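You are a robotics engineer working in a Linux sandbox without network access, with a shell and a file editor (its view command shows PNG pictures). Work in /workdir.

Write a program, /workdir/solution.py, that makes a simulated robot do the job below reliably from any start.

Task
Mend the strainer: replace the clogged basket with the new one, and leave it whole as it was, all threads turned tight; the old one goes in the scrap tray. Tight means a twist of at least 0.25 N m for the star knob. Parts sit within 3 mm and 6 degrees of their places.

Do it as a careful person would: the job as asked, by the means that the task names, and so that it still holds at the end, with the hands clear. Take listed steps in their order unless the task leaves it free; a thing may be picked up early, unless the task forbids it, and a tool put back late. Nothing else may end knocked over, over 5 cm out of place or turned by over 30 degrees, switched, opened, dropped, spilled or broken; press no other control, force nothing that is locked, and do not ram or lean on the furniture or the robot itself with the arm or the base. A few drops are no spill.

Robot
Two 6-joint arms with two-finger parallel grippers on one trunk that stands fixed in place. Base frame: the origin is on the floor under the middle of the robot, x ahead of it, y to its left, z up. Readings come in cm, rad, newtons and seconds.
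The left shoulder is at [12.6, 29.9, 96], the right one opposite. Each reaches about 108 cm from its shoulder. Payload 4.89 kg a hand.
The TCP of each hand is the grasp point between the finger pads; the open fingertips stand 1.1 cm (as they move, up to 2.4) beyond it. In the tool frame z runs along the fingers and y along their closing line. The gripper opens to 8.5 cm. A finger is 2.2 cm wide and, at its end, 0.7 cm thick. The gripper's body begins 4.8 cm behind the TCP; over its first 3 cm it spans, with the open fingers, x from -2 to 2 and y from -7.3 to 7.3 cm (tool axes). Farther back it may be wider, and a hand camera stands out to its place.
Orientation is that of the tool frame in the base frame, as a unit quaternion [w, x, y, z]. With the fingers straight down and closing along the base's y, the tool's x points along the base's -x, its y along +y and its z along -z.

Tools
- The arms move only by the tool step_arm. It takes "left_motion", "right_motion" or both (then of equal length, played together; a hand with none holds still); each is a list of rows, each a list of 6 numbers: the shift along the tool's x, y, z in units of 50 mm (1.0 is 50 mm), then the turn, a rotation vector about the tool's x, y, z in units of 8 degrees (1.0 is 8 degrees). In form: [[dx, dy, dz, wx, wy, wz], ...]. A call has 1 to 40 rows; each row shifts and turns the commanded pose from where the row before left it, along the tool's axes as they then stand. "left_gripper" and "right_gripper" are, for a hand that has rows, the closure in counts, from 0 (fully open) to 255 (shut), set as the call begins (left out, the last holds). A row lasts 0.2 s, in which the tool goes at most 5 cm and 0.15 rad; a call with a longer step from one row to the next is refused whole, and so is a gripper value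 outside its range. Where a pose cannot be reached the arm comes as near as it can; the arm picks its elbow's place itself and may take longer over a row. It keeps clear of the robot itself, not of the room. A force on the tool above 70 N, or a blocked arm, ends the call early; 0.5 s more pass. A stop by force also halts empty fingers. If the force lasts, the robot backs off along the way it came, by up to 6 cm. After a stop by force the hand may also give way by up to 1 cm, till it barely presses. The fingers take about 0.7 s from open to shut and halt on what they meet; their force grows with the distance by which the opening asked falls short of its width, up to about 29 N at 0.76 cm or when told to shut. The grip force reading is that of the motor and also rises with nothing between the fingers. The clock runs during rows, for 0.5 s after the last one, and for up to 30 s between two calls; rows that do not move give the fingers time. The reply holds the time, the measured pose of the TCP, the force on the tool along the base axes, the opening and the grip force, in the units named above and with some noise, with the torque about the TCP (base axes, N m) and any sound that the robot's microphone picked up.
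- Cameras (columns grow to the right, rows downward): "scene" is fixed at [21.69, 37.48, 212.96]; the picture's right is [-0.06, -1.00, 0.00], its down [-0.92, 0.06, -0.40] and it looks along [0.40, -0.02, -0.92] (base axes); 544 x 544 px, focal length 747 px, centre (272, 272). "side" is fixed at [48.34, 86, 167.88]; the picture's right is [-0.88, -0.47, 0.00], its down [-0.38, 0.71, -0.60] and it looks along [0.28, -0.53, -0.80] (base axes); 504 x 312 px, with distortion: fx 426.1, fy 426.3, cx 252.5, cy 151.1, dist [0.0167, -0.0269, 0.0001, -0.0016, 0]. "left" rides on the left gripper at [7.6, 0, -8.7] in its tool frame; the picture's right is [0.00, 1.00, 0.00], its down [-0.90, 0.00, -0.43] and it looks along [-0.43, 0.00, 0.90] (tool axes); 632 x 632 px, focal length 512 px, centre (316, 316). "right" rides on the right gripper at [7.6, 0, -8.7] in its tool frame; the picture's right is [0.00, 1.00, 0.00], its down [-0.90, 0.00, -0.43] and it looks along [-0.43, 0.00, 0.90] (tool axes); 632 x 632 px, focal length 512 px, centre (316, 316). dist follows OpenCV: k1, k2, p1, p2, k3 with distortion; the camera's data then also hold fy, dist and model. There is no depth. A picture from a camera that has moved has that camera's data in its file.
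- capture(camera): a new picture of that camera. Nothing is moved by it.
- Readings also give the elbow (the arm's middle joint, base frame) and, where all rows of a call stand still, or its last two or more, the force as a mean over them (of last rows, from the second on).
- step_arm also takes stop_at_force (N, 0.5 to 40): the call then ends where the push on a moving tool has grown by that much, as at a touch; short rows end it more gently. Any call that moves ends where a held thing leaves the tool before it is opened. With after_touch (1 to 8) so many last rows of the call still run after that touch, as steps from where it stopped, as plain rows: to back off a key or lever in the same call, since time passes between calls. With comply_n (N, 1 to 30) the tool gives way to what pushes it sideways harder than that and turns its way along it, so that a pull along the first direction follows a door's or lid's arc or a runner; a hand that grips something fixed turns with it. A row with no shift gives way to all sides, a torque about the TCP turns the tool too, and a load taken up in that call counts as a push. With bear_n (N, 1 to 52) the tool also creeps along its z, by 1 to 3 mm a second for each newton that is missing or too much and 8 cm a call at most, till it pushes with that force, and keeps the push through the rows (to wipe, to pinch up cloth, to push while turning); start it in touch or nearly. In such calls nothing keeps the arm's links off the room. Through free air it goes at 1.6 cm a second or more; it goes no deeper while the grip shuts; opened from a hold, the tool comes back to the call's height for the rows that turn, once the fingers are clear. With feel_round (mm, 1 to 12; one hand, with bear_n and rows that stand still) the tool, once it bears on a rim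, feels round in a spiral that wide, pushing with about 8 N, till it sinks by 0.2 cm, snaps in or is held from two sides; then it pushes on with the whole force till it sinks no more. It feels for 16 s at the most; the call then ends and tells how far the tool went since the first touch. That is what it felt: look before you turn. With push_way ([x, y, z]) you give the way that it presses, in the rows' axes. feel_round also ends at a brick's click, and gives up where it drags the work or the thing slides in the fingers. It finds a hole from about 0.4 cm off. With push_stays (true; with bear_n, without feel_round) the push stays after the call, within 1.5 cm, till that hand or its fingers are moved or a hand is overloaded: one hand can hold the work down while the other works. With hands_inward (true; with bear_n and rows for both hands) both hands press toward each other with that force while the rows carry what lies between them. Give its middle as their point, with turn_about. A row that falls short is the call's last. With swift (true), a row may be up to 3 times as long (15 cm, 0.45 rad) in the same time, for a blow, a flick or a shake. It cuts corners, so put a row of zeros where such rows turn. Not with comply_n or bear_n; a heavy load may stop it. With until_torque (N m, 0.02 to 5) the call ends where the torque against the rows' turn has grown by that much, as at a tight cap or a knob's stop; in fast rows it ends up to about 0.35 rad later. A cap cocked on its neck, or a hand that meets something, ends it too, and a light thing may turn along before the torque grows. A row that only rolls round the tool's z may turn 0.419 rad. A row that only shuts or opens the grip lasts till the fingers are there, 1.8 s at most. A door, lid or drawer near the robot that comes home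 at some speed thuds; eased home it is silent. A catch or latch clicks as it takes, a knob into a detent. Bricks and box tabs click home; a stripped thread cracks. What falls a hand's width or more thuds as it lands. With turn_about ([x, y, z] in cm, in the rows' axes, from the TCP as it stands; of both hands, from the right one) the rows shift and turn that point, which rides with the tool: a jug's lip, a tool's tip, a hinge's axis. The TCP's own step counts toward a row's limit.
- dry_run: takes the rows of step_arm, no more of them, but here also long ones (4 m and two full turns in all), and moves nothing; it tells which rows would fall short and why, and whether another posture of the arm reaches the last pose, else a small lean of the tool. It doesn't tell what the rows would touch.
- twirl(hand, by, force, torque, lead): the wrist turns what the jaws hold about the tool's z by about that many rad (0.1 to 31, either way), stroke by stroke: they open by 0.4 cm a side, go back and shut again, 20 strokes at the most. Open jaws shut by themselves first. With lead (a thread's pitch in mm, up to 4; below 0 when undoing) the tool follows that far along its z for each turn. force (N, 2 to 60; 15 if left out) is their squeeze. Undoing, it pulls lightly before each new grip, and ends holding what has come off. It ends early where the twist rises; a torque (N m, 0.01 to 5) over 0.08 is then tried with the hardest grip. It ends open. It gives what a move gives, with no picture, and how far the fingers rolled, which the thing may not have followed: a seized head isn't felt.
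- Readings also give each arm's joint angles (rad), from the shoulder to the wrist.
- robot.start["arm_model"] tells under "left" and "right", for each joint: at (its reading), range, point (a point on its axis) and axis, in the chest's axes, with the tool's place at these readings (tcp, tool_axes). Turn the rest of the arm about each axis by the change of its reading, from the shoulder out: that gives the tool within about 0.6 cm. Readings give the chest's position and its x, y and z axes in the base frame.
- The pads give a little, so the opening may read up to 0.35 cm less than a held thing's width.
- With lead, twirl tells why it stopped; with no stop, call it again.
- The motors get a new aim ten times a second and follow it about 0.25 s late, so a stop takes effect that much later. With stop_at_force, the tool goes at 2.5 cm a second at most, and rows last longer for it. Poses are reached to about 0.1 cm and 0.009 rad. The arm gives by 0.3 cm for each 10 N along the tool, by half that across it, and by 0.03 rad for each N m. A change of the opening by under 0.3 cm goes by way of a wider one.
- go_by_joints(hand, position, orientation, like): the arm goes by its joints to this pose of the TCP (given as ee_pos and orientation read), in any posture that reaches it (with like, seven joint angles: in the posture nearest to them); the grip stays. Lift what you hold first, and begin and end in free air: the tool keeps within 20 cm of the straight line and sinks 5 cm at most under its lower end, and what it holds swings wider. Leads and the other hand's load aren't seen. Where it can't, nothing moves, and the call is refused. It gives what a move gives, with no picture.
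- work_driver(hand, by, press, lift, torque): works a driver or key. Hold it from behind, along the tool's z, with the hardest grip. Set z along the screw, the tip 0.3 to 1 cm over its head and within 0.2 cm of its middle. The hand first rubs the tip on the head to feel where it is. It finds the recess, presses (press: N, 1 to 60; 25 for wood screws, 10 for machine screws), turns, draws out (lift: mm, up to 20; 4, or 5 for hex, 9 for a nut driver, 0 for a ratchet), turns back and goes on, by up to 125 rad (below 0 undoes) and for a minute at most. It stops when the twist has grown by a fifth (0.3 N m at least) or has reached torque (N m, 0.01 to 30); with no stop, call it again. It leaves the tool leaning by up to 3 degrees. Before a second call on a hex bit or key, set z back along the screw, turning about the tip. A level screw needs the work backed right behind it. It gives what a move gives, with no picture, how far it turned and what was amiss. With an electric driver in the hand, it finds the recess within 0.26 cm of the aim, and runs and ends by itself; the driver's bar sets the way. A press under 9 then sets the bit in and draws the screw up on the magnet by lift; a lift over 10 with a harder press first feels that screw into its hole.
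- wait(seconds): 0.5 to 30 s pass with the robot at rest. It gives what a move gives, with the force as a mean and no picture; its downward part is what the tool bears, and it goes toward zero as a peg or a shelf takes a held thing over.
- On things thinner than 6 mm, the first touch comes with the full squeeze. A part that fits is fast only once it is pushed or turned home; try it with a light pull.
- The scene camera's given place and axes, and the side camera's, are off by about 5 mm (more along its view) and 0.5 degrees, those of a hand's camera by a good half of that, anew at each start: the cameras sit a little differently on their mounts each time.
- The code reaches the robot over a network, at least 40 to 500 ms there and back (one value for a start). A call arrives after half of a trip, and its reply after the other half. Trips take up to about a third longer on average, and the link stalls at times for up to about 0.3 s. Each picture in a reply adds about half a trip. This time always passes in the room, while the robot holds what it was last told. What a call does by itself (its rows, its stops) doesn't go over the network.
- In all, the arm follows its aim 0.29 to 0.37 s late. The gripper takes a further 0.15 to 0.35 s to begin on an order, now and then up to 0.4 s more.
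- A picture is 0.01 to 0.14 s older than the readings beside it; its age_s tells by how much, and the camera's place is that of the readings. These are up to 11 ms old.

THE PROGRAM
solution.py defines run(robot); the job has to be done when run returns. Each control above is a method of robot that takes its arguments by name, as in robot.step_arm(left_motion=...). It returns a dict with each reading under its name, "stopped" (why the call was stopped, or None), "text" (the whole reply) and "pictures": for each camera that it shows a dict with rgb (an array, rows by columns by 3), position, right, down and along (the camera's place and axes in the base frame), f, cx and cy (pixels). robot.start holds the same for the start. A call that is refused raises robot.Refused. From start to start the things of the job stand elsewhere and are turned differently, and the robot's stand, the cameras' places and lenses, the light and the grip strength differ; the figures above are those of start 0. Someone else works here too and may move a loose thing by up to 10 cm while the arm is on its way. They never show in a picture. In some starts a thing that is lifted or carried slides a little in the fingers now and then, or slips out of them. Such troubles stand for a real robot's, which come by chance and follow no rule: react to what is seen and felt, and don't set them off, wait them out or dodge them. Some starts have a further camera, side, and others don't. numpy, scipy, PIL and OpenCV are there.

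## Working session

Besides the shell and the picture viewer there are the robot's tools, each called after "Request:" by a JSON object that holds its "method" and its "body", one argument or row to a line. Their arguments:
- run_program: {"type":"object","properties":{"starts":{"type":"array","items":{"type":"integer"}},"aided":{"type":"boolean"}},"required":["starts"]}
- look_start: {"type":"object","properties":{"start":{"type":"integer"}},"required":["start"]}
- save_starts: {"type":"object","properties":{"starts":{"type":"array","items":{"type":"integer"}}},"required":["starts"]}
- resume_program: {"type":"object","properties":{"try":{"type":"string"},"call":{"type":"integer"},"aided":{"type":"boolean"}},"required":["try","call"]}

Start 0 reads:
clock: 0.0
left_ee_pos: [39.31, 44.84, 108.95]
left_orientation: [0.0, 0.0, 1.0, 0.0]
left_force: [-0.4, 0.0, -0.4]
left_torque: [-0.01, 0.02, 0.0]
left_opening: 8.52
left_gripper_force: 0.0
left_joint angles: [-0.497, -0.452, 0.0, 2.051, 1.599, 1.571, -0.497]
left_elbow: [-9.98, 32.5, 134.35]
right_ee_pos: [47.44, -0.55, 111.78]
right_orientation: [0.0, 0.0, 1.0, 0.0]
right_force: [0.5, 0.1, 0.1]
right_torque: [-0.01, -0.02, 0.0]
right_opening: 8.52
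right_gripper_force: 0.0
right_joint angles: [0.555, 0.187, 0.0, 1.429, 1.616, 1.571, 0.555]
right_elbow: [12.3, -37.19, 137.98]
chest position: [0.01, -0.0, 96.0]
chest axes: [[1.0, -0.0004, 0.0], [0.0004, 1.0, 0.0], [0.0, 0.0, 1.0]]
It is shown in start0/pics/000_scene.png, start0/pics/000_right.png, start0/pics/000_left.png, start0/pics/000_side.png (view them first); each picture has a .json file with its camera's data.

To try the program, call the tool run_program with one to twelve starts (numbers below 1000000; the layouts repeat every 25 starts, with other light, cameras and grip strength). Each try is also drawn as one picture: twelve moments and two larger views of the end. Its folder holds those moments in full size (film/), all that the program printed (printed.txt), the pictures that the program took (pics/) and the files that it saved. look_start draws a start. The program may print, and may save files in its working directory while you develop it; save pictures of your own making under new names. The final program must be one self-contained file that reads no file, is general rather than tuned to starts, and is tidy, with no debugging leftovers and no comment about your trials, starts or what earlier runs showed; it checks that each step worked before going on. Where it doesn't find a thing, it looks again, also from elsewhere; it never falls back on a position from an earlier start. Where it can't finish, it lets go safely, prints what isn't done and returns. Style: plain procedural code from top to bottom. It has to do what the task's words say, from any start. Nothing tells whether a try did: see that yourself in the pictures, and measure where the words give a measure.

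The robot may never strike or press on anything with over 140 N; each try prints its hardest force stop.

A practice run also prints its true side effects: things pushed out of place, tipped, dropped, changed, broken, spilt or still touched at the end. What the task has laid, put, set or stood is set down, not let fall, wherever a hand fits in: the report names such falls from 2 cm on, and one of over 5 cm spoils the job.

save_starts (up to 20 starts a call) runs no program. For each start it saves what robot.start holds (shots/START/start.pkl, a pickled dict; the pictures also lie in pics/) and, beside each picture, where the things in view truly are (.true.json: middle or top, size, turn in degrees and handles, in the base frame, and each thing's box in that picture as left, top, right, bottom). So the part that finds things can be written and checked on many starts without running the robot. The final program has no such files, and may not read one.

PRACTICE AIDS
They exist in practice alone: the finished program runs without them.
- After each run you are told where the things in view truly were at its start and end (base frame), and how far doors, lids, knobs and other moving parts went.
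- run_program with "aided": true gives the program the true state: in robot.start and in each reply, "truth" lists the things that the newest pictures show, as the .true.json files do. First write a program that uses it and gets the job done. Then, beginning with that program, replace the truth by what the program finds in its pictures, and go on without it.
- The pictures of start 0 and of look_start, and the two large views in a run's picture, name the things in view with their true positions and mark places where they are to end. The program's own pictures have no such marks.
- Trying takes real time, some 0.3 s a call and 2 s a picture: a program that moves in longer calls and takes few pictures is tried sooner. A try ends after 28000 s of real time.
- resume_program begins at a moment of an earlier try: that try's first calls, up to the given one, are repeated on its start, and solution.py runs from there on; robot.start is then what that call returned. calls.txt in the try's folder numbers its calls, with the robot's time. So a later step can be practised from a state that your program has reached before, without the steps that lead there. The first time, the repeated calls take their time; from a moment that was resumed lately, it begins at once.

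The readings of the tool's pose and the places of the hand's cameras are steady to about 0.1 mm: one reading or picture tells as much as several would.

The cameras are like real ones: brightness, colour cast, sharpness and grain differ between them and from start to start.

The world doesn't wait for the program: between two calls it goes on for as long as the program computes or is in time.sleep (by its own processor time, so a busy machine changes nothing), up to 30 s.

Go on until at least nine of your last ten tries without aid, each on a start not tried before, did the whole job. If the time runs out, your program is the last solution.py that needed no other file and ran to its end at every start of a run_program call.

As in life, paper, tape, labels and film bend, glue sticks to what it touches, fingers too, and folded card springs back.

```bash
cd /workdir; ls -laR . | head -50; cat start0/pics/*.json; nproc; python3 -V
```

```text
.:
total 16
drwxr-xr-x  4 agent agent 4096 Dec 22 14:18 .
drwxr-xr-x 22 root  root  4096 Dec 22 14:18 ..
drwxr-xr-x  2 agent agent 4096 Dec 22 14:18 pics
drwxr-xr-x  3 agent agent 4096 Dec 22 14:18 start0

./pics:
total 8
drwxr-xr-x 2 agent agent 4096 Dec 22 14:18 .
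drwxr-xr-x 4 agent agent 4096 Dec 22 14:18 ..

./start0:
total 12
drwxr-xr-x 3 agent agent 4096 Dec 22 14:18 .
drwxr-xr-x 4 agent agent 4096 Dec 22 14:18 ..
drwxr-xr-x 2 agent agent 4096 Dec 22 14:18 pics

./start0/pics:
total 1404
drwxr-xr-x 2 agent agent   4096 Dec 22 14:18 .
drwxr-xr-x 3 agent agent   4096 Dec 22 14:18 ..
-rw-r--r-- 1 agent agent    192 Jan  1  1970 000_left.json
-rw-r--r-- 1 agent agent 399752 Jan  1  1970 000_left.png
-rw-r--r-- 1 agent agent    195 Jan  1  1970 000_right.json
-rw-r--r-- 1 agent agent 401251 Jan  1  1970 000_right.png
-rw-r--r-- 1 agent agent    196 Jan  1  1970 000_scene.json
-rw-r--r-- 1 agent agent 366000 Jan  1  1970 000_scene.png
-rw-r--r-- 1 agent agent    274 Jan  1  1970 000_side.json
-rw-r--r-- 1 agent agent 238136 Jan  1  1970 000_side.png
{"position": [31.79, 44.79, 117.59], "right": [-0.0001, 1.0, -0.0007], "down": [0.903, 0.0003, 0.4296], "along": [0.4296, -0.0006, -0.903], "f": 512.5, "cx": 316.0, "cy": 316.0, "age_s": 0.03}{"position": [39.75, -0.53, 120.46], "right": [-0.0004, 1.0, -0.0008], "down": [0.9027, 0.0007, 0.4302], "along": [0.4302, -0.0005, -0.9027], "f": 512.5, "cx": 316.0, "cy": 316.0, "age_s": 0.043}{"position": [21.69, 37.48, 212.96], "right": [-0.0617, -0.9981, 0.0], "down": [-0.9163, 0.0566, -0.3965], "along": [0.3958, -0.0244, -0.918], "f": 747.3, "cx": 272.0, "cy": 272.0, "age_s": 0.076}{"position": [48.34, 86.0, 167.88], "right": [-0.8827, -0.4699, 0.0], "down": [-0.3769, 0.7079, -0.5973], "along": [0.2807, -0.5272, -0.802], "f": 426.1, "cx": 252.5, "cy": 151.1, "fy": 426.3, "dist": [0.0167, -0.0269, 0.0001, -0.0016, 0], "model": "radial", "age_s": 0.092}2
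Python 3.13.15
```

View /workdir/start0/pics/000_scene.png

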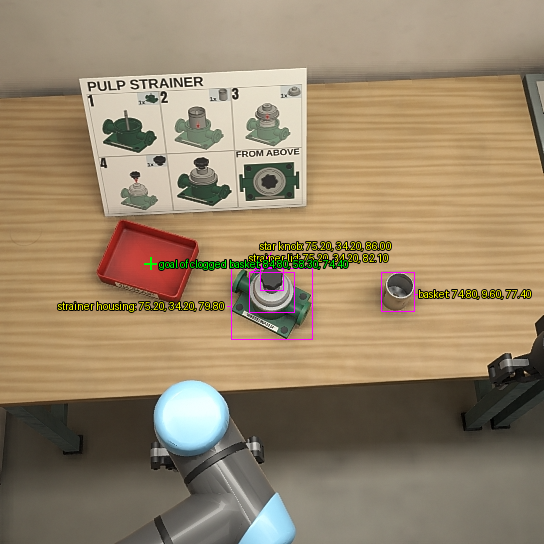

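View /workdir/start0/pics/000_right.png

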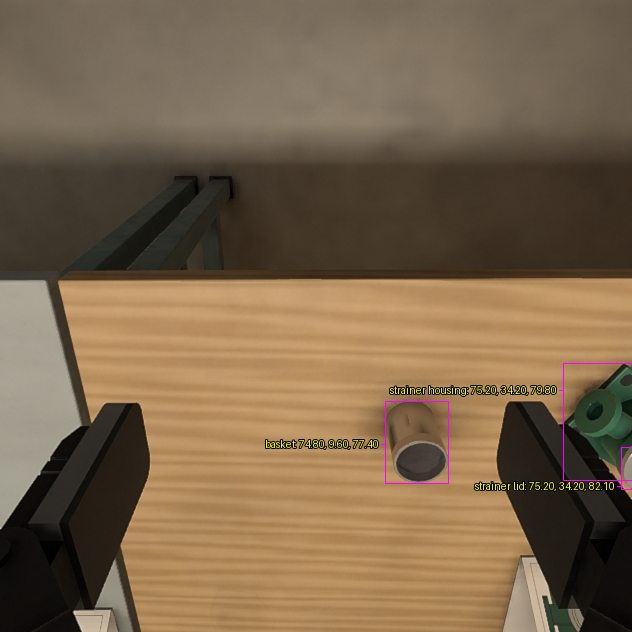

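View /workdir/start0/pics/000_left.png

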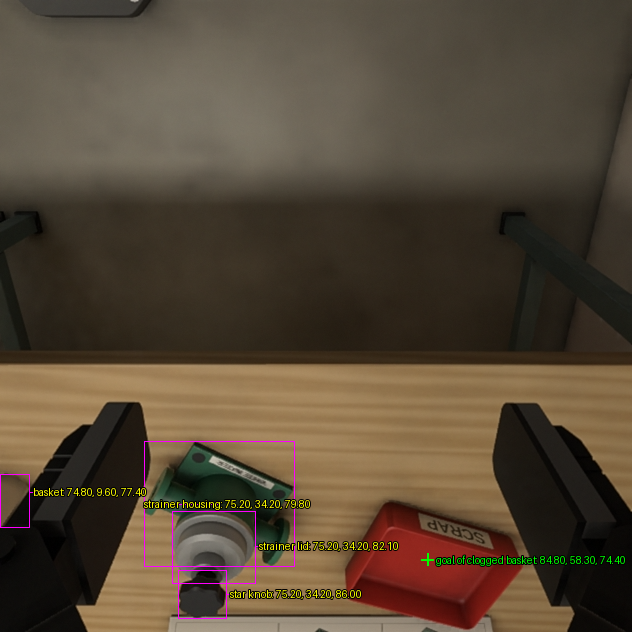

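View /workdir/start0/pics/000_side.png

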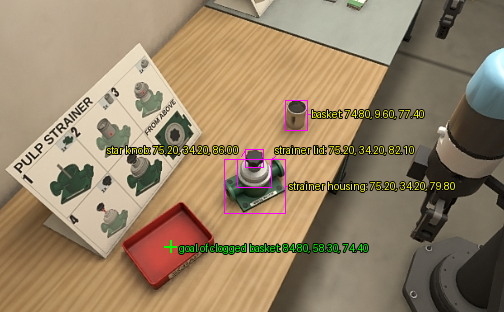

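Request:
{"method": "save_starts", "body": {
  "starts": [0,1,2,3,4,5,6,7,8,9,10,11,12,13,14,15,16,17,18,19]
}}

```text
shots/0: start.pkl, pics/000_scene.true.json, pics/000_right.true.json, pics/000_left.true.json, pics/000_side.true.json
shots/1: start.pkl, pics/000_scene.true.json, pics/000_right.true.json, pics/000_left.true.json, pics/000_side.true.json
shots/2: start.pkl, pics/000_scene.true.json, pics/000_right.true.json, pics/000_left.true.json, pics/000_side.true.json
shots/3: start.pkl, pics/000_scene.true.json, pics/000_right.true.json, pics/000_left.true.json, pics/000_side.true.json
shots/4: start.pkl, pics/000_scene.true.json, pics/000_right.true.json, pics/000_left.true.json, pics/000_side.true.json
shots/5: start.pkl, pics/000_scene.true.json, pics/000_right.true.json, pics/000_left.true.json, pics/000_side.true.json
shots/6: start.pkl, pics/000_scene.true.json, pics/000_right.true.json, pics/000_left.true.json, pics/000_side.true.json
shots/7: start.pkl, pics/000_scene.true.json, pics/000_right.true.json, pics/000_left.true.json, pics/000_side.true.json
shots/8: start.pkl, pics/000_scene.true.json, pics/000_right.true.json, pics/000_left.true.json, pics/000_side.true.json
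shots/9: start.pkl, pics/000_scene.true.json, pics/000_right.true.json, pics/000_left.true.json, pics/000_side.true.json
shots/10: start.pkl, pics/000_scene.true.json, pics/000_right.true.json, pics/000_left.true.json, pics/000_side.true.json
shots/11: start.pkl, pics/000_scene.true.json, pics/000_right.true.json, pics/000_left.true.json, pics/000_side.true.json
shots/12: start.pkl, pics/000_scene.true.json, pics/000_right.true.json, pics/000_left.true.json, pics/000_side.true.json
shots/13: start.pkl, pics/000_scene.true.json, pics/000_right.true.json, pics/000_left.true.json, pics/000_side.true.json
shots/14: start.pkl, pics/000_scene.true.json, pics/000_right.true.json, pics/000_left.true.json, pics/000_side.true.json
shots/15: start.pkl, pics/000_scene.true.json, pics/000_right.true.json, pics/000_left.true.json, pics/000_side.true.json
shots/16: start.pkl, pics/000_scene.true.json, pics/000_right.true.json, pics/000_left.true.json, pics/000_side.true.json
shots/17: start.pkl, pics/000_scene.true.json, pics/000_right.true.json, pics/000_left.true.json, pics/000_side.true.json
shots/18: start.pkl, pics/000_scene.true.json, pics/000_right.true.json, pics/000_left.true.json, pics/000_side.true.json
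shots/19: start.pkl, pics/000_scene.true.json, pics/000_right.true.json, pics/000_left.true.json, pics/000_side.true.json
```

```bash
cd /workdir; python3 -c "
from PIL import Image
im=Image.open('start0/pics/000_scene.png').crop((70,60,320,225)).resize((1250,825),Image.LANCZOS); im.save('/tmp/card.png')"; ls shots shots/0 shots/0/pics; cat shots/0/pics/*scene.true.json
```

```text
shots:
0
1
10
11
12
13
14
15
16
17
18
19
2
3
4
5
6
7
8
9

shots/0:
pics
start.pkl

shots/0/pics:
000_left.json
000_left.png
000_left.true.json
000_right.json
000_right.png
000_right.true.json
000_scene.json
000_scene.png
000_scene.true.json
000_side.json
000_side.png
000_side.true.json
{"time_s": 0.0, "things": [{"name": "strainer housing", "centre": [75.2, 34.2, 79.8], "size": [15.0, 10.4, 11.7], "yaw": -122.0, "tilt": 0, "foot_top_z": [74.0, 85.7], "box": [231, 268, 312, 339]}, {"name": "basket", "centre": [74.8, 9.6, 77.4], "size": [5.3, 5.3, 6.9], "yaw": -27.0, "tilt": 0, "foot_top_z": [74.0, 80.9], "box": [381, 272, 414, 311]}, {"name": "strainer lid", "centre": [75.2, 34.2, 82.1], "size": [8.2, 8.2, 4.8], "yaw": -122.0, "tilt": 0, "foot_top_z": [79.7, 84.5], "box": [249, 272, 294, 312]}, {"name": "star knob", "centre": [75.2, 34.2, 86.0], "size": [4.3, 4.3, 2.9], "yaw": -122.0, "tilt": 0, "foot_top_z": [84.5, 87.4], "box": [260, 267, 283, 290]}, {"name": "scrap", "top": [84.8, 58.3, 74.4], "size": [16.4, 12.4], "yaw": -111.0}]}
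```

View /tmp/card.png

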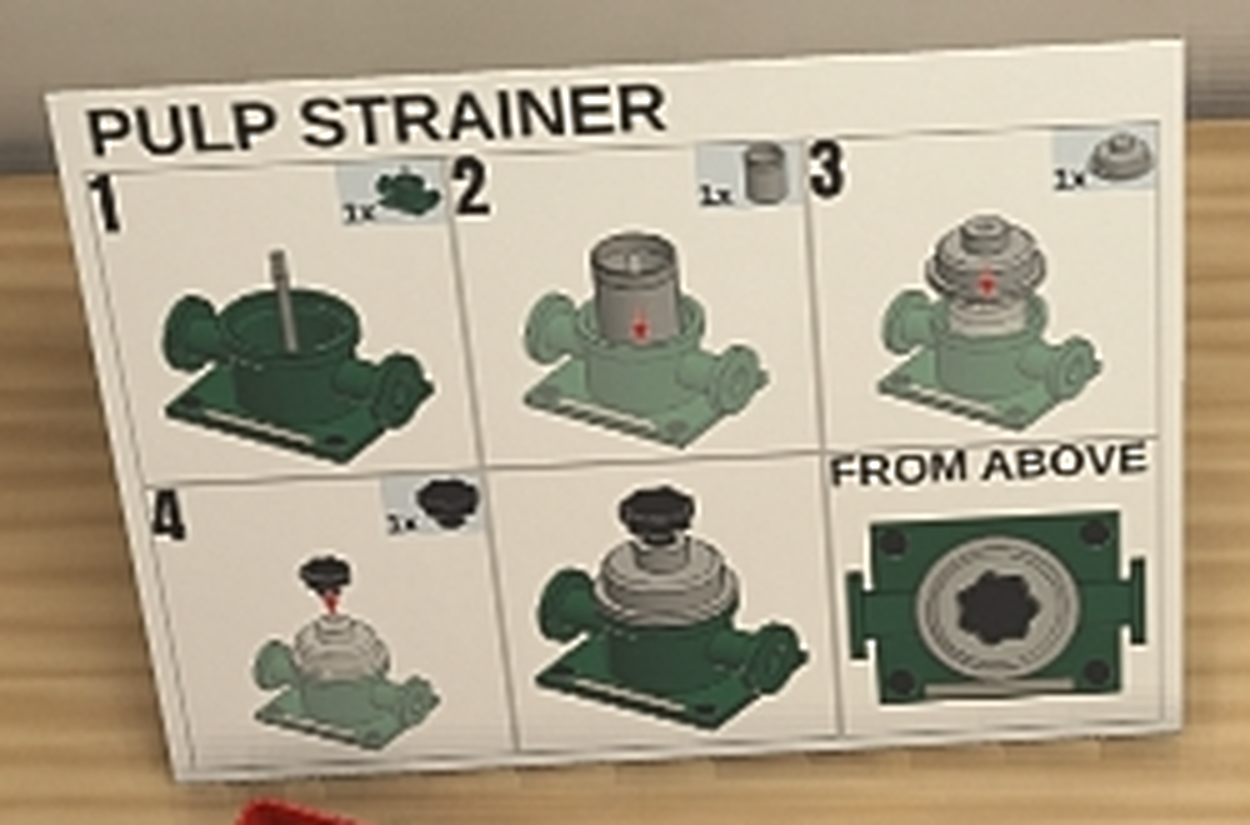

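Request:
{"method": "save_starts", "body": {
  "starts": [20,21,22,23,24]
}}

```text
shots/20: start.pkl, pics/000_scene.true.json, pics/000_right.true.json, pics/000_left.true.json, pics/000_side.true.json
shots/21: start.pkl, pics/000_scene.true.json, pics/000_right.true.json, pics/000_left.true.json, pics/000_side.true.json
shots/22: start.pkl, pics/000_scene.true.json, pics/000_right.true.json, pics/000_left.true.json, pics/000_side.true.json
shots/23: start.pkl, pics/000_scene.true.json, pics/000_right.true.json, pics/000_left.true.json, pics/000_side.true.json
shots/24: start.pkl, pics/000_scene.true.json, pics/000_right.true.json, pics/000_left.true.json, pics/000_side.true.json
```

```bash
cd /workdir; cat > /tmp/ov.py <<'E'
import json,pickle,numpy as np
from PIL import Image
for s in range(25):
    st=pickle.load(open(f'shots/{s}/start.pkl','rb'))
    T={}
    for c in st['pictures']:
        for t in json.load(open(f'shots/{s}/pics/000_{c}.true.json'))['things']: T[t['name']]=t
    print(s,list(st['pictures']),'L',st['left_ee_pos'],'R',st['right_ee_pos'],st['chest position'],st['pictures']['scene']['position'])
    for n,t in T.items(): print('    ',n,t.get('centre',t.get('top')),t['size'],t['yaw'],t.get('foot_top_z'))
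for k in range(3):
    W=Image.new('RGB',(544*3,544*3))
    for i in range(9):
        s=k*9+i
        if s<25: W.paste(Image.open(f'shots/{s}/pics/000_scene.png'),(544*(i%3),544*(i//3)))
    W.save(f'/tmp/ov{k}.png')
st=pickle.load(open(f'shots/0/start.pkl','rb'))
for k,v in st.items():
    if k!='pictures': print(k,':',v)
print({k:(v if k!='rgb' else v.shape) for k,v in st['pictures']['side'].items()})
E
python3 /tmp/ov.py
```

```text
0 ['scene', 'right', 'left', 'side'] L [39.31, 44.84, 108.95] R [47.44, -0.55, 111.78] [0.01, -0.0, 96.0] [ 21.69  37.48 212.96]
     strainer housing [75.2, 34.2, 79.8] [15.0, 10.4, 11.7] -122.0 [74.0, 85.7]
     basket [74.8, 9.6, 77.4] [5.3, 5.3, 6.9] -27.0 [74.0, 80.9]
     strainer lid [75.2, 34.2, 82.1] [8.2, 8.2, 4.8] -122.0 [79.7, 84.5]
     star knob [75.2, 34.2, 86.0] [4.3, 4.3, 2.9] -122.0 [84.5, 87.4]
     scrap [84.8, 58.3, 74.4] [16.4, 12.4] -111.0 None
1 ['scene', 'right', 'left', 'side'] L [46.26, 47.64, 110.65] R [55.91, -3.78, 103.88] [0.01, 0.0, 95.98] [ 41.    41.52 175.35]
     strainer housing [80.2, 33.0, 79.8] [15.0, 10.4, 11.7] -166.0 [74.0, 85.7]
     basket [80.1, 11.7, 77.4] [5.3, 5.3, 6.9] -55.0 [74.0, 80.9]
     strainer lid [80.2, 33.0, 82.1] [8.2, 8.2, 4.8] -166.0 [79.7, 84.5]
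     star knob [80.2, 33.0, 86.0] [4.3, 4.3, 2.9] -166.0 [84.5, 87.4]
     scrap [80.4, 57.0, 74.4] [16.4, 12.4] -92.0 None
2 ['scene', 'right', 'left', 'side'] L [59.56, 52.81, 113.33] R [55.99, -2.37, 106.83] [-0.01, -0.02, 95.99] [ 56.74  23.37 178.03]
     strainer housing [84.5, 28.4, 79.8] [15.0, 10.4, 11.7] -38.0 [74.0, 85.7]
     basket [90.9, -0.7, 77.4] [5.3, 5.3, 6.9] -161.0 [74.0, 80.9]
     strainer lid [84.5, 28.4, 82.1] [8.2, 8.2, 4.8] -38.0 [79.7, 84.5]
     star knob [84.5, 28.4, 86.0] [4.3, 4.3, 2.9] -38.0 [84.5, 87.4]
     scrap [87.5, 52.2, 74.4] [16.4, 12.4] -72.0 None
3 ['scene', 'right', 'left', 'side'] L [43.69, 42.73, 104.89] R [47.4, -1.89, 110.95] [0.0, 0.0, 96.02] [ 56.17  36.13 182.86]
     strainer housing [80.3, 27.9, 79.8] [15.0, 10.4, 11.7] -65.0 [74.0, 85.7]
     basket [81.9, 6.8, 77.4] [5.3, 5.3, 6.9] -22.0 [74.0, 80.9]
     strainer lid [80.3, 27.9, 82.1] [8.2, 8.2, 4.8] -65.0 [79.7, 84.5]
     star knob [80.3, 27.9, 86.0] [4.3, 4.3, 2.9] -65.0 [84.5, 87.4]
     scrap [76.4, 53.9, 74.4] [16.4, 12.4] -54.0 None
4 ['scene', 'right', 'left', 'side'] L [58.68, 43.22, 107.88] R [55.09, -10.43, 104.9] [0.0, -0.01, 95.99] [ 52.73  23.73 182.85]
     strainer housing [80.5, 21.0, 79.8] [15.0, 10.4, 11.7] -125.0 [74.0, 85.7]
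     basket [86.3, -7.0, 77.4] [5.3, 5.3, 6.9] 164.0 [74.0, 80.9]
     strainer lid [80.5, 21.0, 82.1] [8.2, 8.2, 4.8] -125.0 [79.7, 84.5]
     star knob [80.5, 21.0, 86.0] [4.3, 4.3, 2.9] -125.0 [84.5, 87.4]
     scrap [96.7, 50.1, 74.4] [16.4, 12.4] -59.0 None
5 ['scene', 'right', 'left', 'side'] L [64.79, 46.68, 105.89] R [47.17, -5.06, 112.87] [-0.02, -0.02, 96.02] [ 52.65  18.17 181.74]
     strainer housing [86.7, 26.2, 79.8] [15.0, 10.4, 11.7] -165.0 [74.0, 85.7]
     basket [71.4, 5.0, 77.4] [5.3, 5.3, 6.9] -141.0 [74.0, 80.9]
     strainer lid [86.7, 26.2, 82.1] [8.2, 8.2, 4.8] -165.0 [79.7, 84.5]
     star knob [86.7, 26.2, 86.0] [4.3, 4.3, 2.9] -165.0 [84.5, 87.4]
     scrap [73.1, 49.7, 74.4] [16.4, 12.4] -99.0 None
     scrap tray [73.1, 49.7, 76.0] [17.0, 13.0, 4.0] -99.0 [74.0, 78.0]
6 ['scene', 'right', 'left', 'side'] L [49.25, 47.46, 110.37] R [56.04, -1.21, 103.91] [0.01, -0.0, 96.0] [ 61.39  31.45 183.47]
     strainer housing [89.7, 31.7, 79.8] [15.0, 10.4, 11.7] -39.0 [74.0, 85.7]
     basket [82.9, -3.9, 77.4] [5.3, 5.3, 6.9] -130.0 [74.0, 80.9]
     strainer lid [89.7, 31.7, 82.1] [8.2, 8.2, 4.8] -39.0 [79.7, 84.5]
     star knob [89.7, 31.7, 86.0] [4.3, 4.3, 2.9] -39.0 [84.5, 87.4]
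     scrap [91.2, 52.4, 74.4] [16.4, 12.4] -78.0 None
7 ['scene', 'right', 'left', 'side'] L [60.51, 36.58, 110.22] R [65.32, -28.2, 106.83] [0.01, 0.0, 96.01] [ 55.6  -14.8  177.25]
     strainer housing [84.7, 16.7, 79.8] [15.0, 10.4, 11.7] -149.0 [74.0, 85.7]
     basket [84.6, -10.9, 77.4] [5.3, 5.3, 6.9] -132.0 [74.0, 80.9]
     strainer lid [84.7, 16.7, 82.1] [8.2, 8.2, 4.8] -149.0 [79.7, 84.5]
     star knob [84.7, 16.7, 86.0] [4.3, 4.3, 2.9] -149.0 [84.5, 87.4]
     scrap [88.0, 38.6, 74.4] [16.4, 12.4] -64.0 None
     scrap tray [88.0, 38.6, 76.0] [17.0, 13.0, 4.0] -64.0 [74.0, 78.0]
8 ['scene', 'right', 'left', 'side'] L [57.89, 48.87, 105.19] R [55.08, -10.35, 107.3] [-0.01, 0.02, 96.01] [ 53.26   1.61 178.5 ]
     strainer housing [92.6, 19.3, 79.8] [15.0, 10.4, 11.7] -53.0 [74.0, 85.7]
     basket [75.8, -0.7, 77.4] [5.3, 5.3, 6.9] 143.0 [74.0, 80.9]
     strainer lid [92.6, 19.3, 82.1] [8.2, 8.2, 4.8] -53.0 [79.7, 84.5]
     star knob [92.6, 19.3, 86.0] [4.3, 4.3, 2.9] -53.0 [84.5, 87.4]
     scrap [92.0, 50.1, 74.4] [16.4, 12.4] -77.0 None
9 ['scene', 'right', 'left', 'side'] L [56.04, -0.8, 104.87] R [57.59, -48.67, 109.77] [-0.0, 0.01, 95.99] [ 85.4  -30.94 182.94]
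     strainer housing [80.1, -31.0, 79.8] [15.0, 10.4, 11.7] -157.0 [74.0, 85.7]
     basket [63.4, -36.1, 77.4] [5.3, 5.3, 6.9] -106.0 [74.0, 80.9]
     strainer lid [80.1, -31.0, 82.1] [8.2, 8.2, 4.8] -157.0 [79.7, 84.5]
     star knob [80.1, -31.0, 86.0] [4.3, 4.3, 2.9] -157.0 [84.5, 87.4]
     scrap [94.3, -14.4, 74.4] [16.4, 12.4] -169.0 None
     leaflet [91.2, -57.5, 87.3] [42.0, 19.3, 26.5] -121.0 [74.0, 100.5]
10 ['scene', 'right', 'left', 'side'] L [51.2, 47.03, 105.73] R [55.97, -2.85, 103.23] [-0.01, -0.02, 96.0] [ 52.02  37.72 174.03]
     strainer housing [88.8, 22.7, 79.8] [15.0, 10.4, 11.7] -107.0 [74.0, 85.7]
     basket [84.3, 5.1, 77.4] [5.3, 5.3, 6.9] 53.0 [74.0, 80.9]
     strainer lid [88.8, 22.7, 82.1] [8.2, 8.2, 4.8] -107.0 [79.7, 84.5]
     star knob [88.8, 22.7, 86.0] [4.3, 4.3, 2.9] -107.0 [84.5, 87.4]
     scrap [74.4, 51.9, 74.4] [16.4, 12.4] -97.0 None
     scrap tray [74.4, 51.9, 76.0] [17.0, 13.0, 4.0] -97.0 [74.0, 78.0]
11 ['scene', 'right', 'left', 'side'] L [47.32, 30.06, 110.77] R [65.3, -28.22, 106.82] [0.0, 0.01, 96.01] [ 5.7330e+01 -1.8000e-01  1.8355e+02]
     strainer housing [90.1, 21.2, 79.8] [15.0, 10.4, 11.7] -131.0 [74.0, 85.7]
     basket [80.4, 0.7, 77.4] [5.3, 5.3, 6.9] 168.0 [74.0, 80.9]
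     strainer lid [90.1, 21.2, 82.1] [8.2, 8.2, 4.8] -131.0 [79.7, 84.5]
     star knob [90.1, 21.2, 86.0] [4.3, 4.3, 2.9] -131.0 [84.5, 87.4]
     scrap [78.1, 44.4, 74.4] [16.4, 12.4] -65.0 None
12 ['scene', 'right', 'left', 'side'] L [54.98, 10.92, 109.74] R [63.53, -43.43, 113.16] [0.01, -0.01, 95.98] [ 73.66  -1.64 179.72]
     strainer housing [84.8, -22.1, 79.8] [15.0, 10.4, 11.7] -129.0 [74.0, 85.7]
     basket [69.1, -27.9, 77.4] [5.3, 5.3, 6.9] 59.0 [74.0, 80.9]
     strainer lid [84.8, -22.1, 82.1] [8.2, 8.2, 4.8] -129.0 [79.7, 84.5]
     star knob [84.8, -22.1, 86.0] [4.3, 4.3, 2.9] -129.0 [84.5, 87.4]
     scrap [98.3, -4.9, 74.4] [16.4, 12.4] -114.0 None
13 ['scene', 'right', 'left', 'side'] L [49.96, 37.63, 106.44] R [65.29, -28.18, 106.44] [0.01, -0.0, 96.01] [ 64.46  46.66 180.27]
     strainer housing [86.9, 24.3, 79.8] [15.0, 10.4, 11.7] -89.0 [74.0, 85.7]
     basket [77.6, -0.7, 77.4] [5.3, 5.3, 6.9] -96.0 [74.0, 80.9]
     strainer lid [86.9, 24.3, 82.1] [8.2, 8.2, 4.8] -89.0 [79.7, 84.5]
     star knob [86.9, 24.3, 86.0] [4.3, 4.3, 2.9] -89.0 [84.5, 87.4]
     scrap [83.0, 45.2, 74.4] [16.4, 12.4] -107.0 None
14 ['scene', 'right', 'left', 'side'] L [54.88, 49.54, 110.32] R [47.42, -1.47, 111.2] [-0.01, -0.01, 95.99] [ 37.62  25.26 179.1 ]
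     strainer housing [81.8, 31.5, 79.8] [15.0, 10.4, 11.7] -73.0 [74.0, 85.7]
     basket [77.3, 4.7, 77.4] [5.3, 5.3, 6.9] 178.0 [74.0, 80.9]
     strainer lid [81.8, 31.5, 82.1] [8.2, 8.2, 4.8] -73.0 [79.7, 84.5]
     star knob [81.8, 31.5, 86.0] [4.3, 4.3, 2.9] -73.0 [84.5, 87.4]
     scrap [76.7, 62.4, 74.4] [16.4, 12.4] -81.0 None
     scrap tray [76.7, 62.4, 76.0] [17.0, 13.0, 4.0] -81.0 [74.0, 78.0]
15 ['scene', 'right', 'left', 'side'] L [51.0, 48.39, 111.0] R [47.36, -2.82, 111.45] [-0.02, -0.0, 96.0] [ 53.95   9.38 179.28]
     strainer housing [78.4, 25.2, 79.8] [15.0, 10.4, 11.7] -79.0 [74.0, 85.7]
     basket [97.5, -1.9, 77.4] [5.3, 5.3, 6.9] 4.0 [74.0, 80.9]
     strainer lid [78.4, 25.2, 82.1] [8.2, 8.2, 4.8] -79.0 [79.7, 84.5]
     star knob [78.4, 25.2, 86.0] [4.3, 4.3, 2.9] -79.0 [84.5, 87.4]
     scrap [80.2, 50.4, 74.4] [16.4, 12.4] -81.0 None
16 ['scene', 'right', 'left', 'side'] L [56.63, 38.68, 109.07] R [65.29, -28.19, 106.77] [-0.01, -0.01, 95.98] [ 85.33  14.28 186.46]
     strainer housing [80.7, 25.3, 79.8] [15.0, 10.4, 11.7] -147.0 [74.0, 85.7]
     basket [83.3, -9.6, 77.4] [5.3, 5.3, 6.9] 111.0 [74.0, 80.9]
     strainer lid [80.7, 25.3, 82.1] [8.2, 8.2, 4.8] -147.0 [79.7, 84.5]
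     star knob [80.7, 25.3, 86.0] [4.3, 4.3, 2.9] -147.0 [84.5, 87.4]
     scrap [78.1, 47.3, 74.4] [16.4, 12.4] -78.0 None
     scrap tray [78.1, 47.3, 76.0] [17.0, 13.0, 4.0] -78.0 [74.0, 78.0]
17 ['scene', 'right', 'left', 'side'] L [44.89, 44.76, 109.68] R [47.11, -5.47, 112.3] [0.02, 0.01, 96.0] [ 25.67  31.14 212.29]
     strainer housing [91.7, 31.2, 79.8] [15.0, 10.4, 11.7] -130.0 [74.0, 85.7]
     basket [76.2, 5.2, 77.4] [5.3, 5.3, 6.9] -121.0 [74.0, 80.9]
     strainer lid [91.7, 31.2, 82.1] [8.2, 8.2, 4.8] -130.0 [79.7, 84.5]
     star knob [91.7, 31.2, 86.0] [4.3, 4.3, 2.9] -130.0 [84.5, 87.4]
     scrap [89.3, 55.1, 74.4] [16.4, 12.4] -78.0 None
18 ['scene', 'right', 'left', 'side'] L [55.24, 51.5, 112.51] R [47.13, -5.35, 112.8] [0.05, -0.0, 96.0] [ 46.4   16.83 181.37]
     strainer housing [92.5, 29.1, 79.8] [15.0, 10.4, 11.7] -117.0 [74.0, 85.7]
     basket [85.4, 7.6, 77.4] [5.3, 5.3, 6.9] -28.0 [74.0, 80.9]
     strainer lid [92.5, 29.1, 82.1] [8.2, 8.2, 4.8] -117.0 [79.7, 84.5]
     star knob [92.5, 29.1, 86.0] [4.3, 4.3, 2.9] -117.0 [84.5, 87.4]
     scrap [80.7, 52.0, 74.4] [16.4, 12.4] -95.0 None
19 ['scene', 'right', 'left', 'side'] L [50.22, 44.13, 106.25] R [61.79, -10.9, 102.86] [0.02, 0.0, 96.0] [ 39.83  24.05 177.93]
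     strainer housing [85.2, 24.8, 79.8] [15.0, 10.4, 11.7] -131.0 [74.0, 85.7]
     basket [83.7, 2.9, 77.4] [5.3, 5.3, 6.9] -77.0 [74.0, 80.9]
     strainer lid [85.2, 24.8, 82.1] [8.2, 8.2, 4.8] -131.0 [79.7, 84.5]
     star knob [85.2, 24.8, 86.0] [4.3, 4.3, 2.9] -131.0 [84.5, 87.4]
     scrap [87.5, 50.6, 74.4] [16.4, 12.4] -126.0 None
20 ['scene', 'right', 'left', 'side'] L [49.13, 33.21, 113.48] R [55.37, -8.53, 107.49] [-0.01, -0.01, 96.0] [ 38.8   35.76 212.61]
     strainer housing [89.7, 23.8, 79.8] [15.0, 10.4, 11.7] -139.0 [74.0, 85.7]
     basket [90.1, -3.8, 77.4] [5.3, 5.3, 6.9] 27.0 [74.0, 80.9]
     strainer lid [89.7, 23.8, 82.1] [8.2, 8.2, 4.8] -139.0 [79.7, 84.5]
     star knob [89.7, 23.8, 86.0] [4.3, 4.3, 2.9] -139.0 [84.5, 87.4]
     scrap [86.8, 54.5, 74.4] [16.4, 12.4] -62.0 None
21 ['scene', 'right', 'left', 'side'] L [60.44, 49.28, 112.59] R [47.38, 2.21, 111.62] [0.02, -0.01, 95.98] [ 45.09  10.41 173.76]
     strainer housing [87.0, 32.4, 79.8] [15.0, 10.4, 11.7] -83.0 [74.0, 85.7]
     basket [80.5, -0.2, 77.4] [5.3, 5.3, 6.9] 67.0 [74.0, 80.9]
     strainer lid [87.0, 32.4, 82.1] [8.2, 8.2, 4.8] -83.0 [79.7, 84.5]
     star knob [87.0, 32.4, 86.0] [4.3, 4.3, 2.9] -83.0 [84.5, 87.4]
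     scrap [76.4, 55.7, 74.4] [16.4, 12.4] -77.0 None
     scrap tray [76.4, 55.7, 76.0] [17.0, 13.0, 4.0] -77.0 [74.0, 78.0]
22 ['scene', 'right', 'left', 'side'] L [43.76, 46.13, 107.92] R [55.85, -4.31, 109.4] [0.0, -0.0, 96.01] [ 60.32  25.02 178.08]
     strainer housing [88.4, 30.6, 79.8] [15.0, 10.4, 11.7] -41.0 [74.0, 85.7]
     basket [73.6, 8.4, 77.4] [5.3, 5.3, 6.9] -49.0 [74.0, 80.9]
     strainer lid [88.4, 30.6, 82.1] [8.2, 8.2, 4.8] -41.0 [79.7, 84.5]
     star knob [88.4, 30.6, 86.0] [4.3, 4.3, 2.9] -41.0 [84.5, 87.4]
     scrap [80.1, 51.7, 74.4] [16.4, 12.4] -95.0 None
23 ['scene', 'right', 'left', 'side'] L [53.79, 38.14, 103.63] R [65.29, -28.2, 103.62] [0.01, 0.01, 96.01] [ 43.11  -9.55 216.24]
     strainer housing [90.5, 22.6, 79.8] [15.0, 10.4, 11.7] -58.0 [74.0, 85.7]
     basket [71.3, 15.1, 77.4] [5.3, 5.3, 6.9] -110.0 [74.0, 80.9]
     strainer lid [90.5, 22.6, 82.1] [8.2, 8.2, 4.8] -58.0 [79.7, 84.5]
     star knob [90.5, 22.6, 86.0] [4.3, 4.3, 2.9] -58.0 [84.5, 87.4]
     scrap [75.3, 47.5, 74.4] [16.4, 12.4] -104.0 None
     scrap tray [75.3, 47.5, 76.0] [17.0, 13.0, 4.0] -104.0 [74.0, 78.0]
24 ['scene', 'right', 'left', 'side'] L [55.97, 29.07, 105.24] R [65.3, -28.18, 105.2] [0.01, 0.01, 96.0] [ 85.07   4.97 184.81]
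     strainer housing [85.8, 13.8, 79.8] [15.0, 10.4, 11.7] -82.0 [74.0, 85.7]
     basket [95.9, -8.4, 77.4] [5.3, 5.3, 6.9] -128.0 [74.0, 80.9]
     strainer lid [85.8, 13.8, 82.1] [8.2, 8.2, 4.8] -82.0 [79.7, 84.5]
     star knob [85.8, 13.8, 86.0] [4.3, 4.3, 2.9] -82.0 [84.5, 87.4]
     scrap [75.7, 40.3, 74.4] [16.4, 12.4] -86.0 None
     scrap tray [75.7, 40.3, 76.0] [17.0, 13.0, 4.0] -86.0 [74.0, 78.0]
stopped : None
text : clock: 0.0
left_ee_pos: [39.31, 44.84, 108.95]
left_orientation: [0.0, 0.0, 1.0, 0.0]
left_force: [-0.4, 0.0, -0.4]
left_torque: [-0.01, 0.02, 0.0]
left_opening: 8.52
left_gripper_force: 0.0
left_joint angles: [-0.497, -0.452, 0.0, 2.051, 1.599, 1.571, -0.497]
left_elbow: [-9.98, 32.5, 134.35]
right_ee_pos: [47.44, -0.55, 111.78]
right_orientation: [0.0, 0.0, 1.0, 0.0]
right_force: [0.5, 0.1, 0.1]
right_torque: [-0.01, -0.02, 0.0]
right_opening: 8.52
right_gripper_force: 0.0
right_joint angles: [0.555, 0.187, 0.0, 1.429, 1.616, 1.571, 0.555]
right_elbow: [12.3, -37.19, 137.98]
chest position: [0.01, -0.0, 96.0]
chest axes: [[1.0, -0.0004, 0.0], [0.0004, 1.0, 0.0], [0.0, 0.0, 1.0]]
clock : 0.0
left_ee_pos : [39.31, 44.84, 108.95]
left_orientation : [0.0, 0.0, 1.0, 0.0]
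left_force : [-0.4, 0.0, -0.4]
left_torque : [-0.01, 0.02, 0.0]
left_opening : 8.52
left_gripper_force : 0.0
left_joint angles : [-0.497, -0.452, 0.0, 2.051, 1.599, 1.571, -0.497]
left_elbow : [-9.98, 32.5, 134.35]
right_ee_pos : [47.44, -0.55, 111.78]
right_orientation : [0.0, 0.0, 1.0, 0.0]
right_force : [0.5, 0.1, 0.1]
right_torque : [-0.01, -0.02, 0.0]
right_opening : 8.52
right_gripper_force : 0.0
right_joint angles : [0.555, 0.187, 0.0, 1.429, 1.616, 1.571, 0.555]
right_elbow : [12.3, -37.19, 137.98]
chest position : [0.01, -0.0, 96.0]
chest axes : [[1.0, -0.0004, 0.0], [0.0004, 1.0, 0.0], [0.0, 0.0, 1.0]]
arm_model : {'left': {'at': [-0.49777, -0.45239, 0.0, 2.05041, 1.5982, 1.5708, -0.49812], 'range': [[-2.96706, 2.96706], [-1.65806, 1.95477], [0.0, 0.0], [0.03491, 2.86234], [-1.15192, 4.76475], [-2.96706, 2.96706], [-3.05433, 3.05433]], 'point': [[6.0, 42.0, 0.0], [12.59, 29.87, 0.0], [12.59, 29.87, 0.0], [-9.99, 32.52, 38.23], [24.44, 51.23, 37.16], [30.51, 40.07, 37.16], [39.3, 44.84, 27.16]], 'axis': [[0.0, 0.0, -1.0], [-0.4775, 0.8786, 0.0], [0.0, 0.0, 0.0], [-0.4775, 0.8786, 0.0], [0.4775, -0.8786, 0.0], [0.8786, 0.4775, 0.0], [0.0, 0.0, 1.0]], 'slides': [False, False, False, False, False, False, False], 'tcp': [39.3, 44.84, 12.95], 'tool_axes': [[-1.0, 0.0003, 0.0], [0.0003, 1.0, 0.0], [0.0, 0.0, -1.0]]}, 'right': {'at': [0.55501, 0.18692, 0.0, 1.4296, 1.61687, 1.5708, 0.55536], 'range': [[-2.96706, 2.96706], [-1.65806, 1.95477], [0.0, 0.0], [0.03491, 2.86234], [-1.15192, 4.76475], [-2.96706, 2.96706], [-3.05433, 3.05433]], 'point': [[6.0, -42.0, 0.0], [-1.27, -30.27, 0.0], [-1.27, -30.27, 0.0], [12.34, -37.24, 41.76], [45.62, -16.61, 39.97], [38.93, -5.81, 39.97], [47.43, -0.54, 29.98]], 'axis': [[0.0, 0.0, 1.0], [-0.527, 0.8499, 0.0], [0.0, 0.0, 0.0], [-0.527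, 0.8499, 0.0], [0.527, -0.8499, 0.0], [-0.8499, -0.527, -0.0004], [0.0003, 0.0002, -1.0]], 'slides': [False, False, False, False, False, False, False], 'tcp': [47.44, -0.54, 15.77], 'tool_axes': [[-1.0, 0.0003, -0.0003], [0.0003, 1.0, 0.0002], [0.0003, 0.0002, -1.0]]}}
{'position': array([ 48.34,  86.  , 167.88]), 'right': array([-0.8827, -0.4699,  0.    ]), 'down': array([-0.3769,  0.7079, -0.5973]), 'along': array([ 0.2807, -0.5272, -0.802 ]), 'f': 426.1, 'cx': 252.5, 'cy': 151.1, 'fy': 426.3, 'dist': array([ 0.0167, -0.0269,  0.0001, -0.0016,  0.    ]), 'model': 'radial', 'age_s': 0.092, 'rgb': (312, 504, 3)}
```

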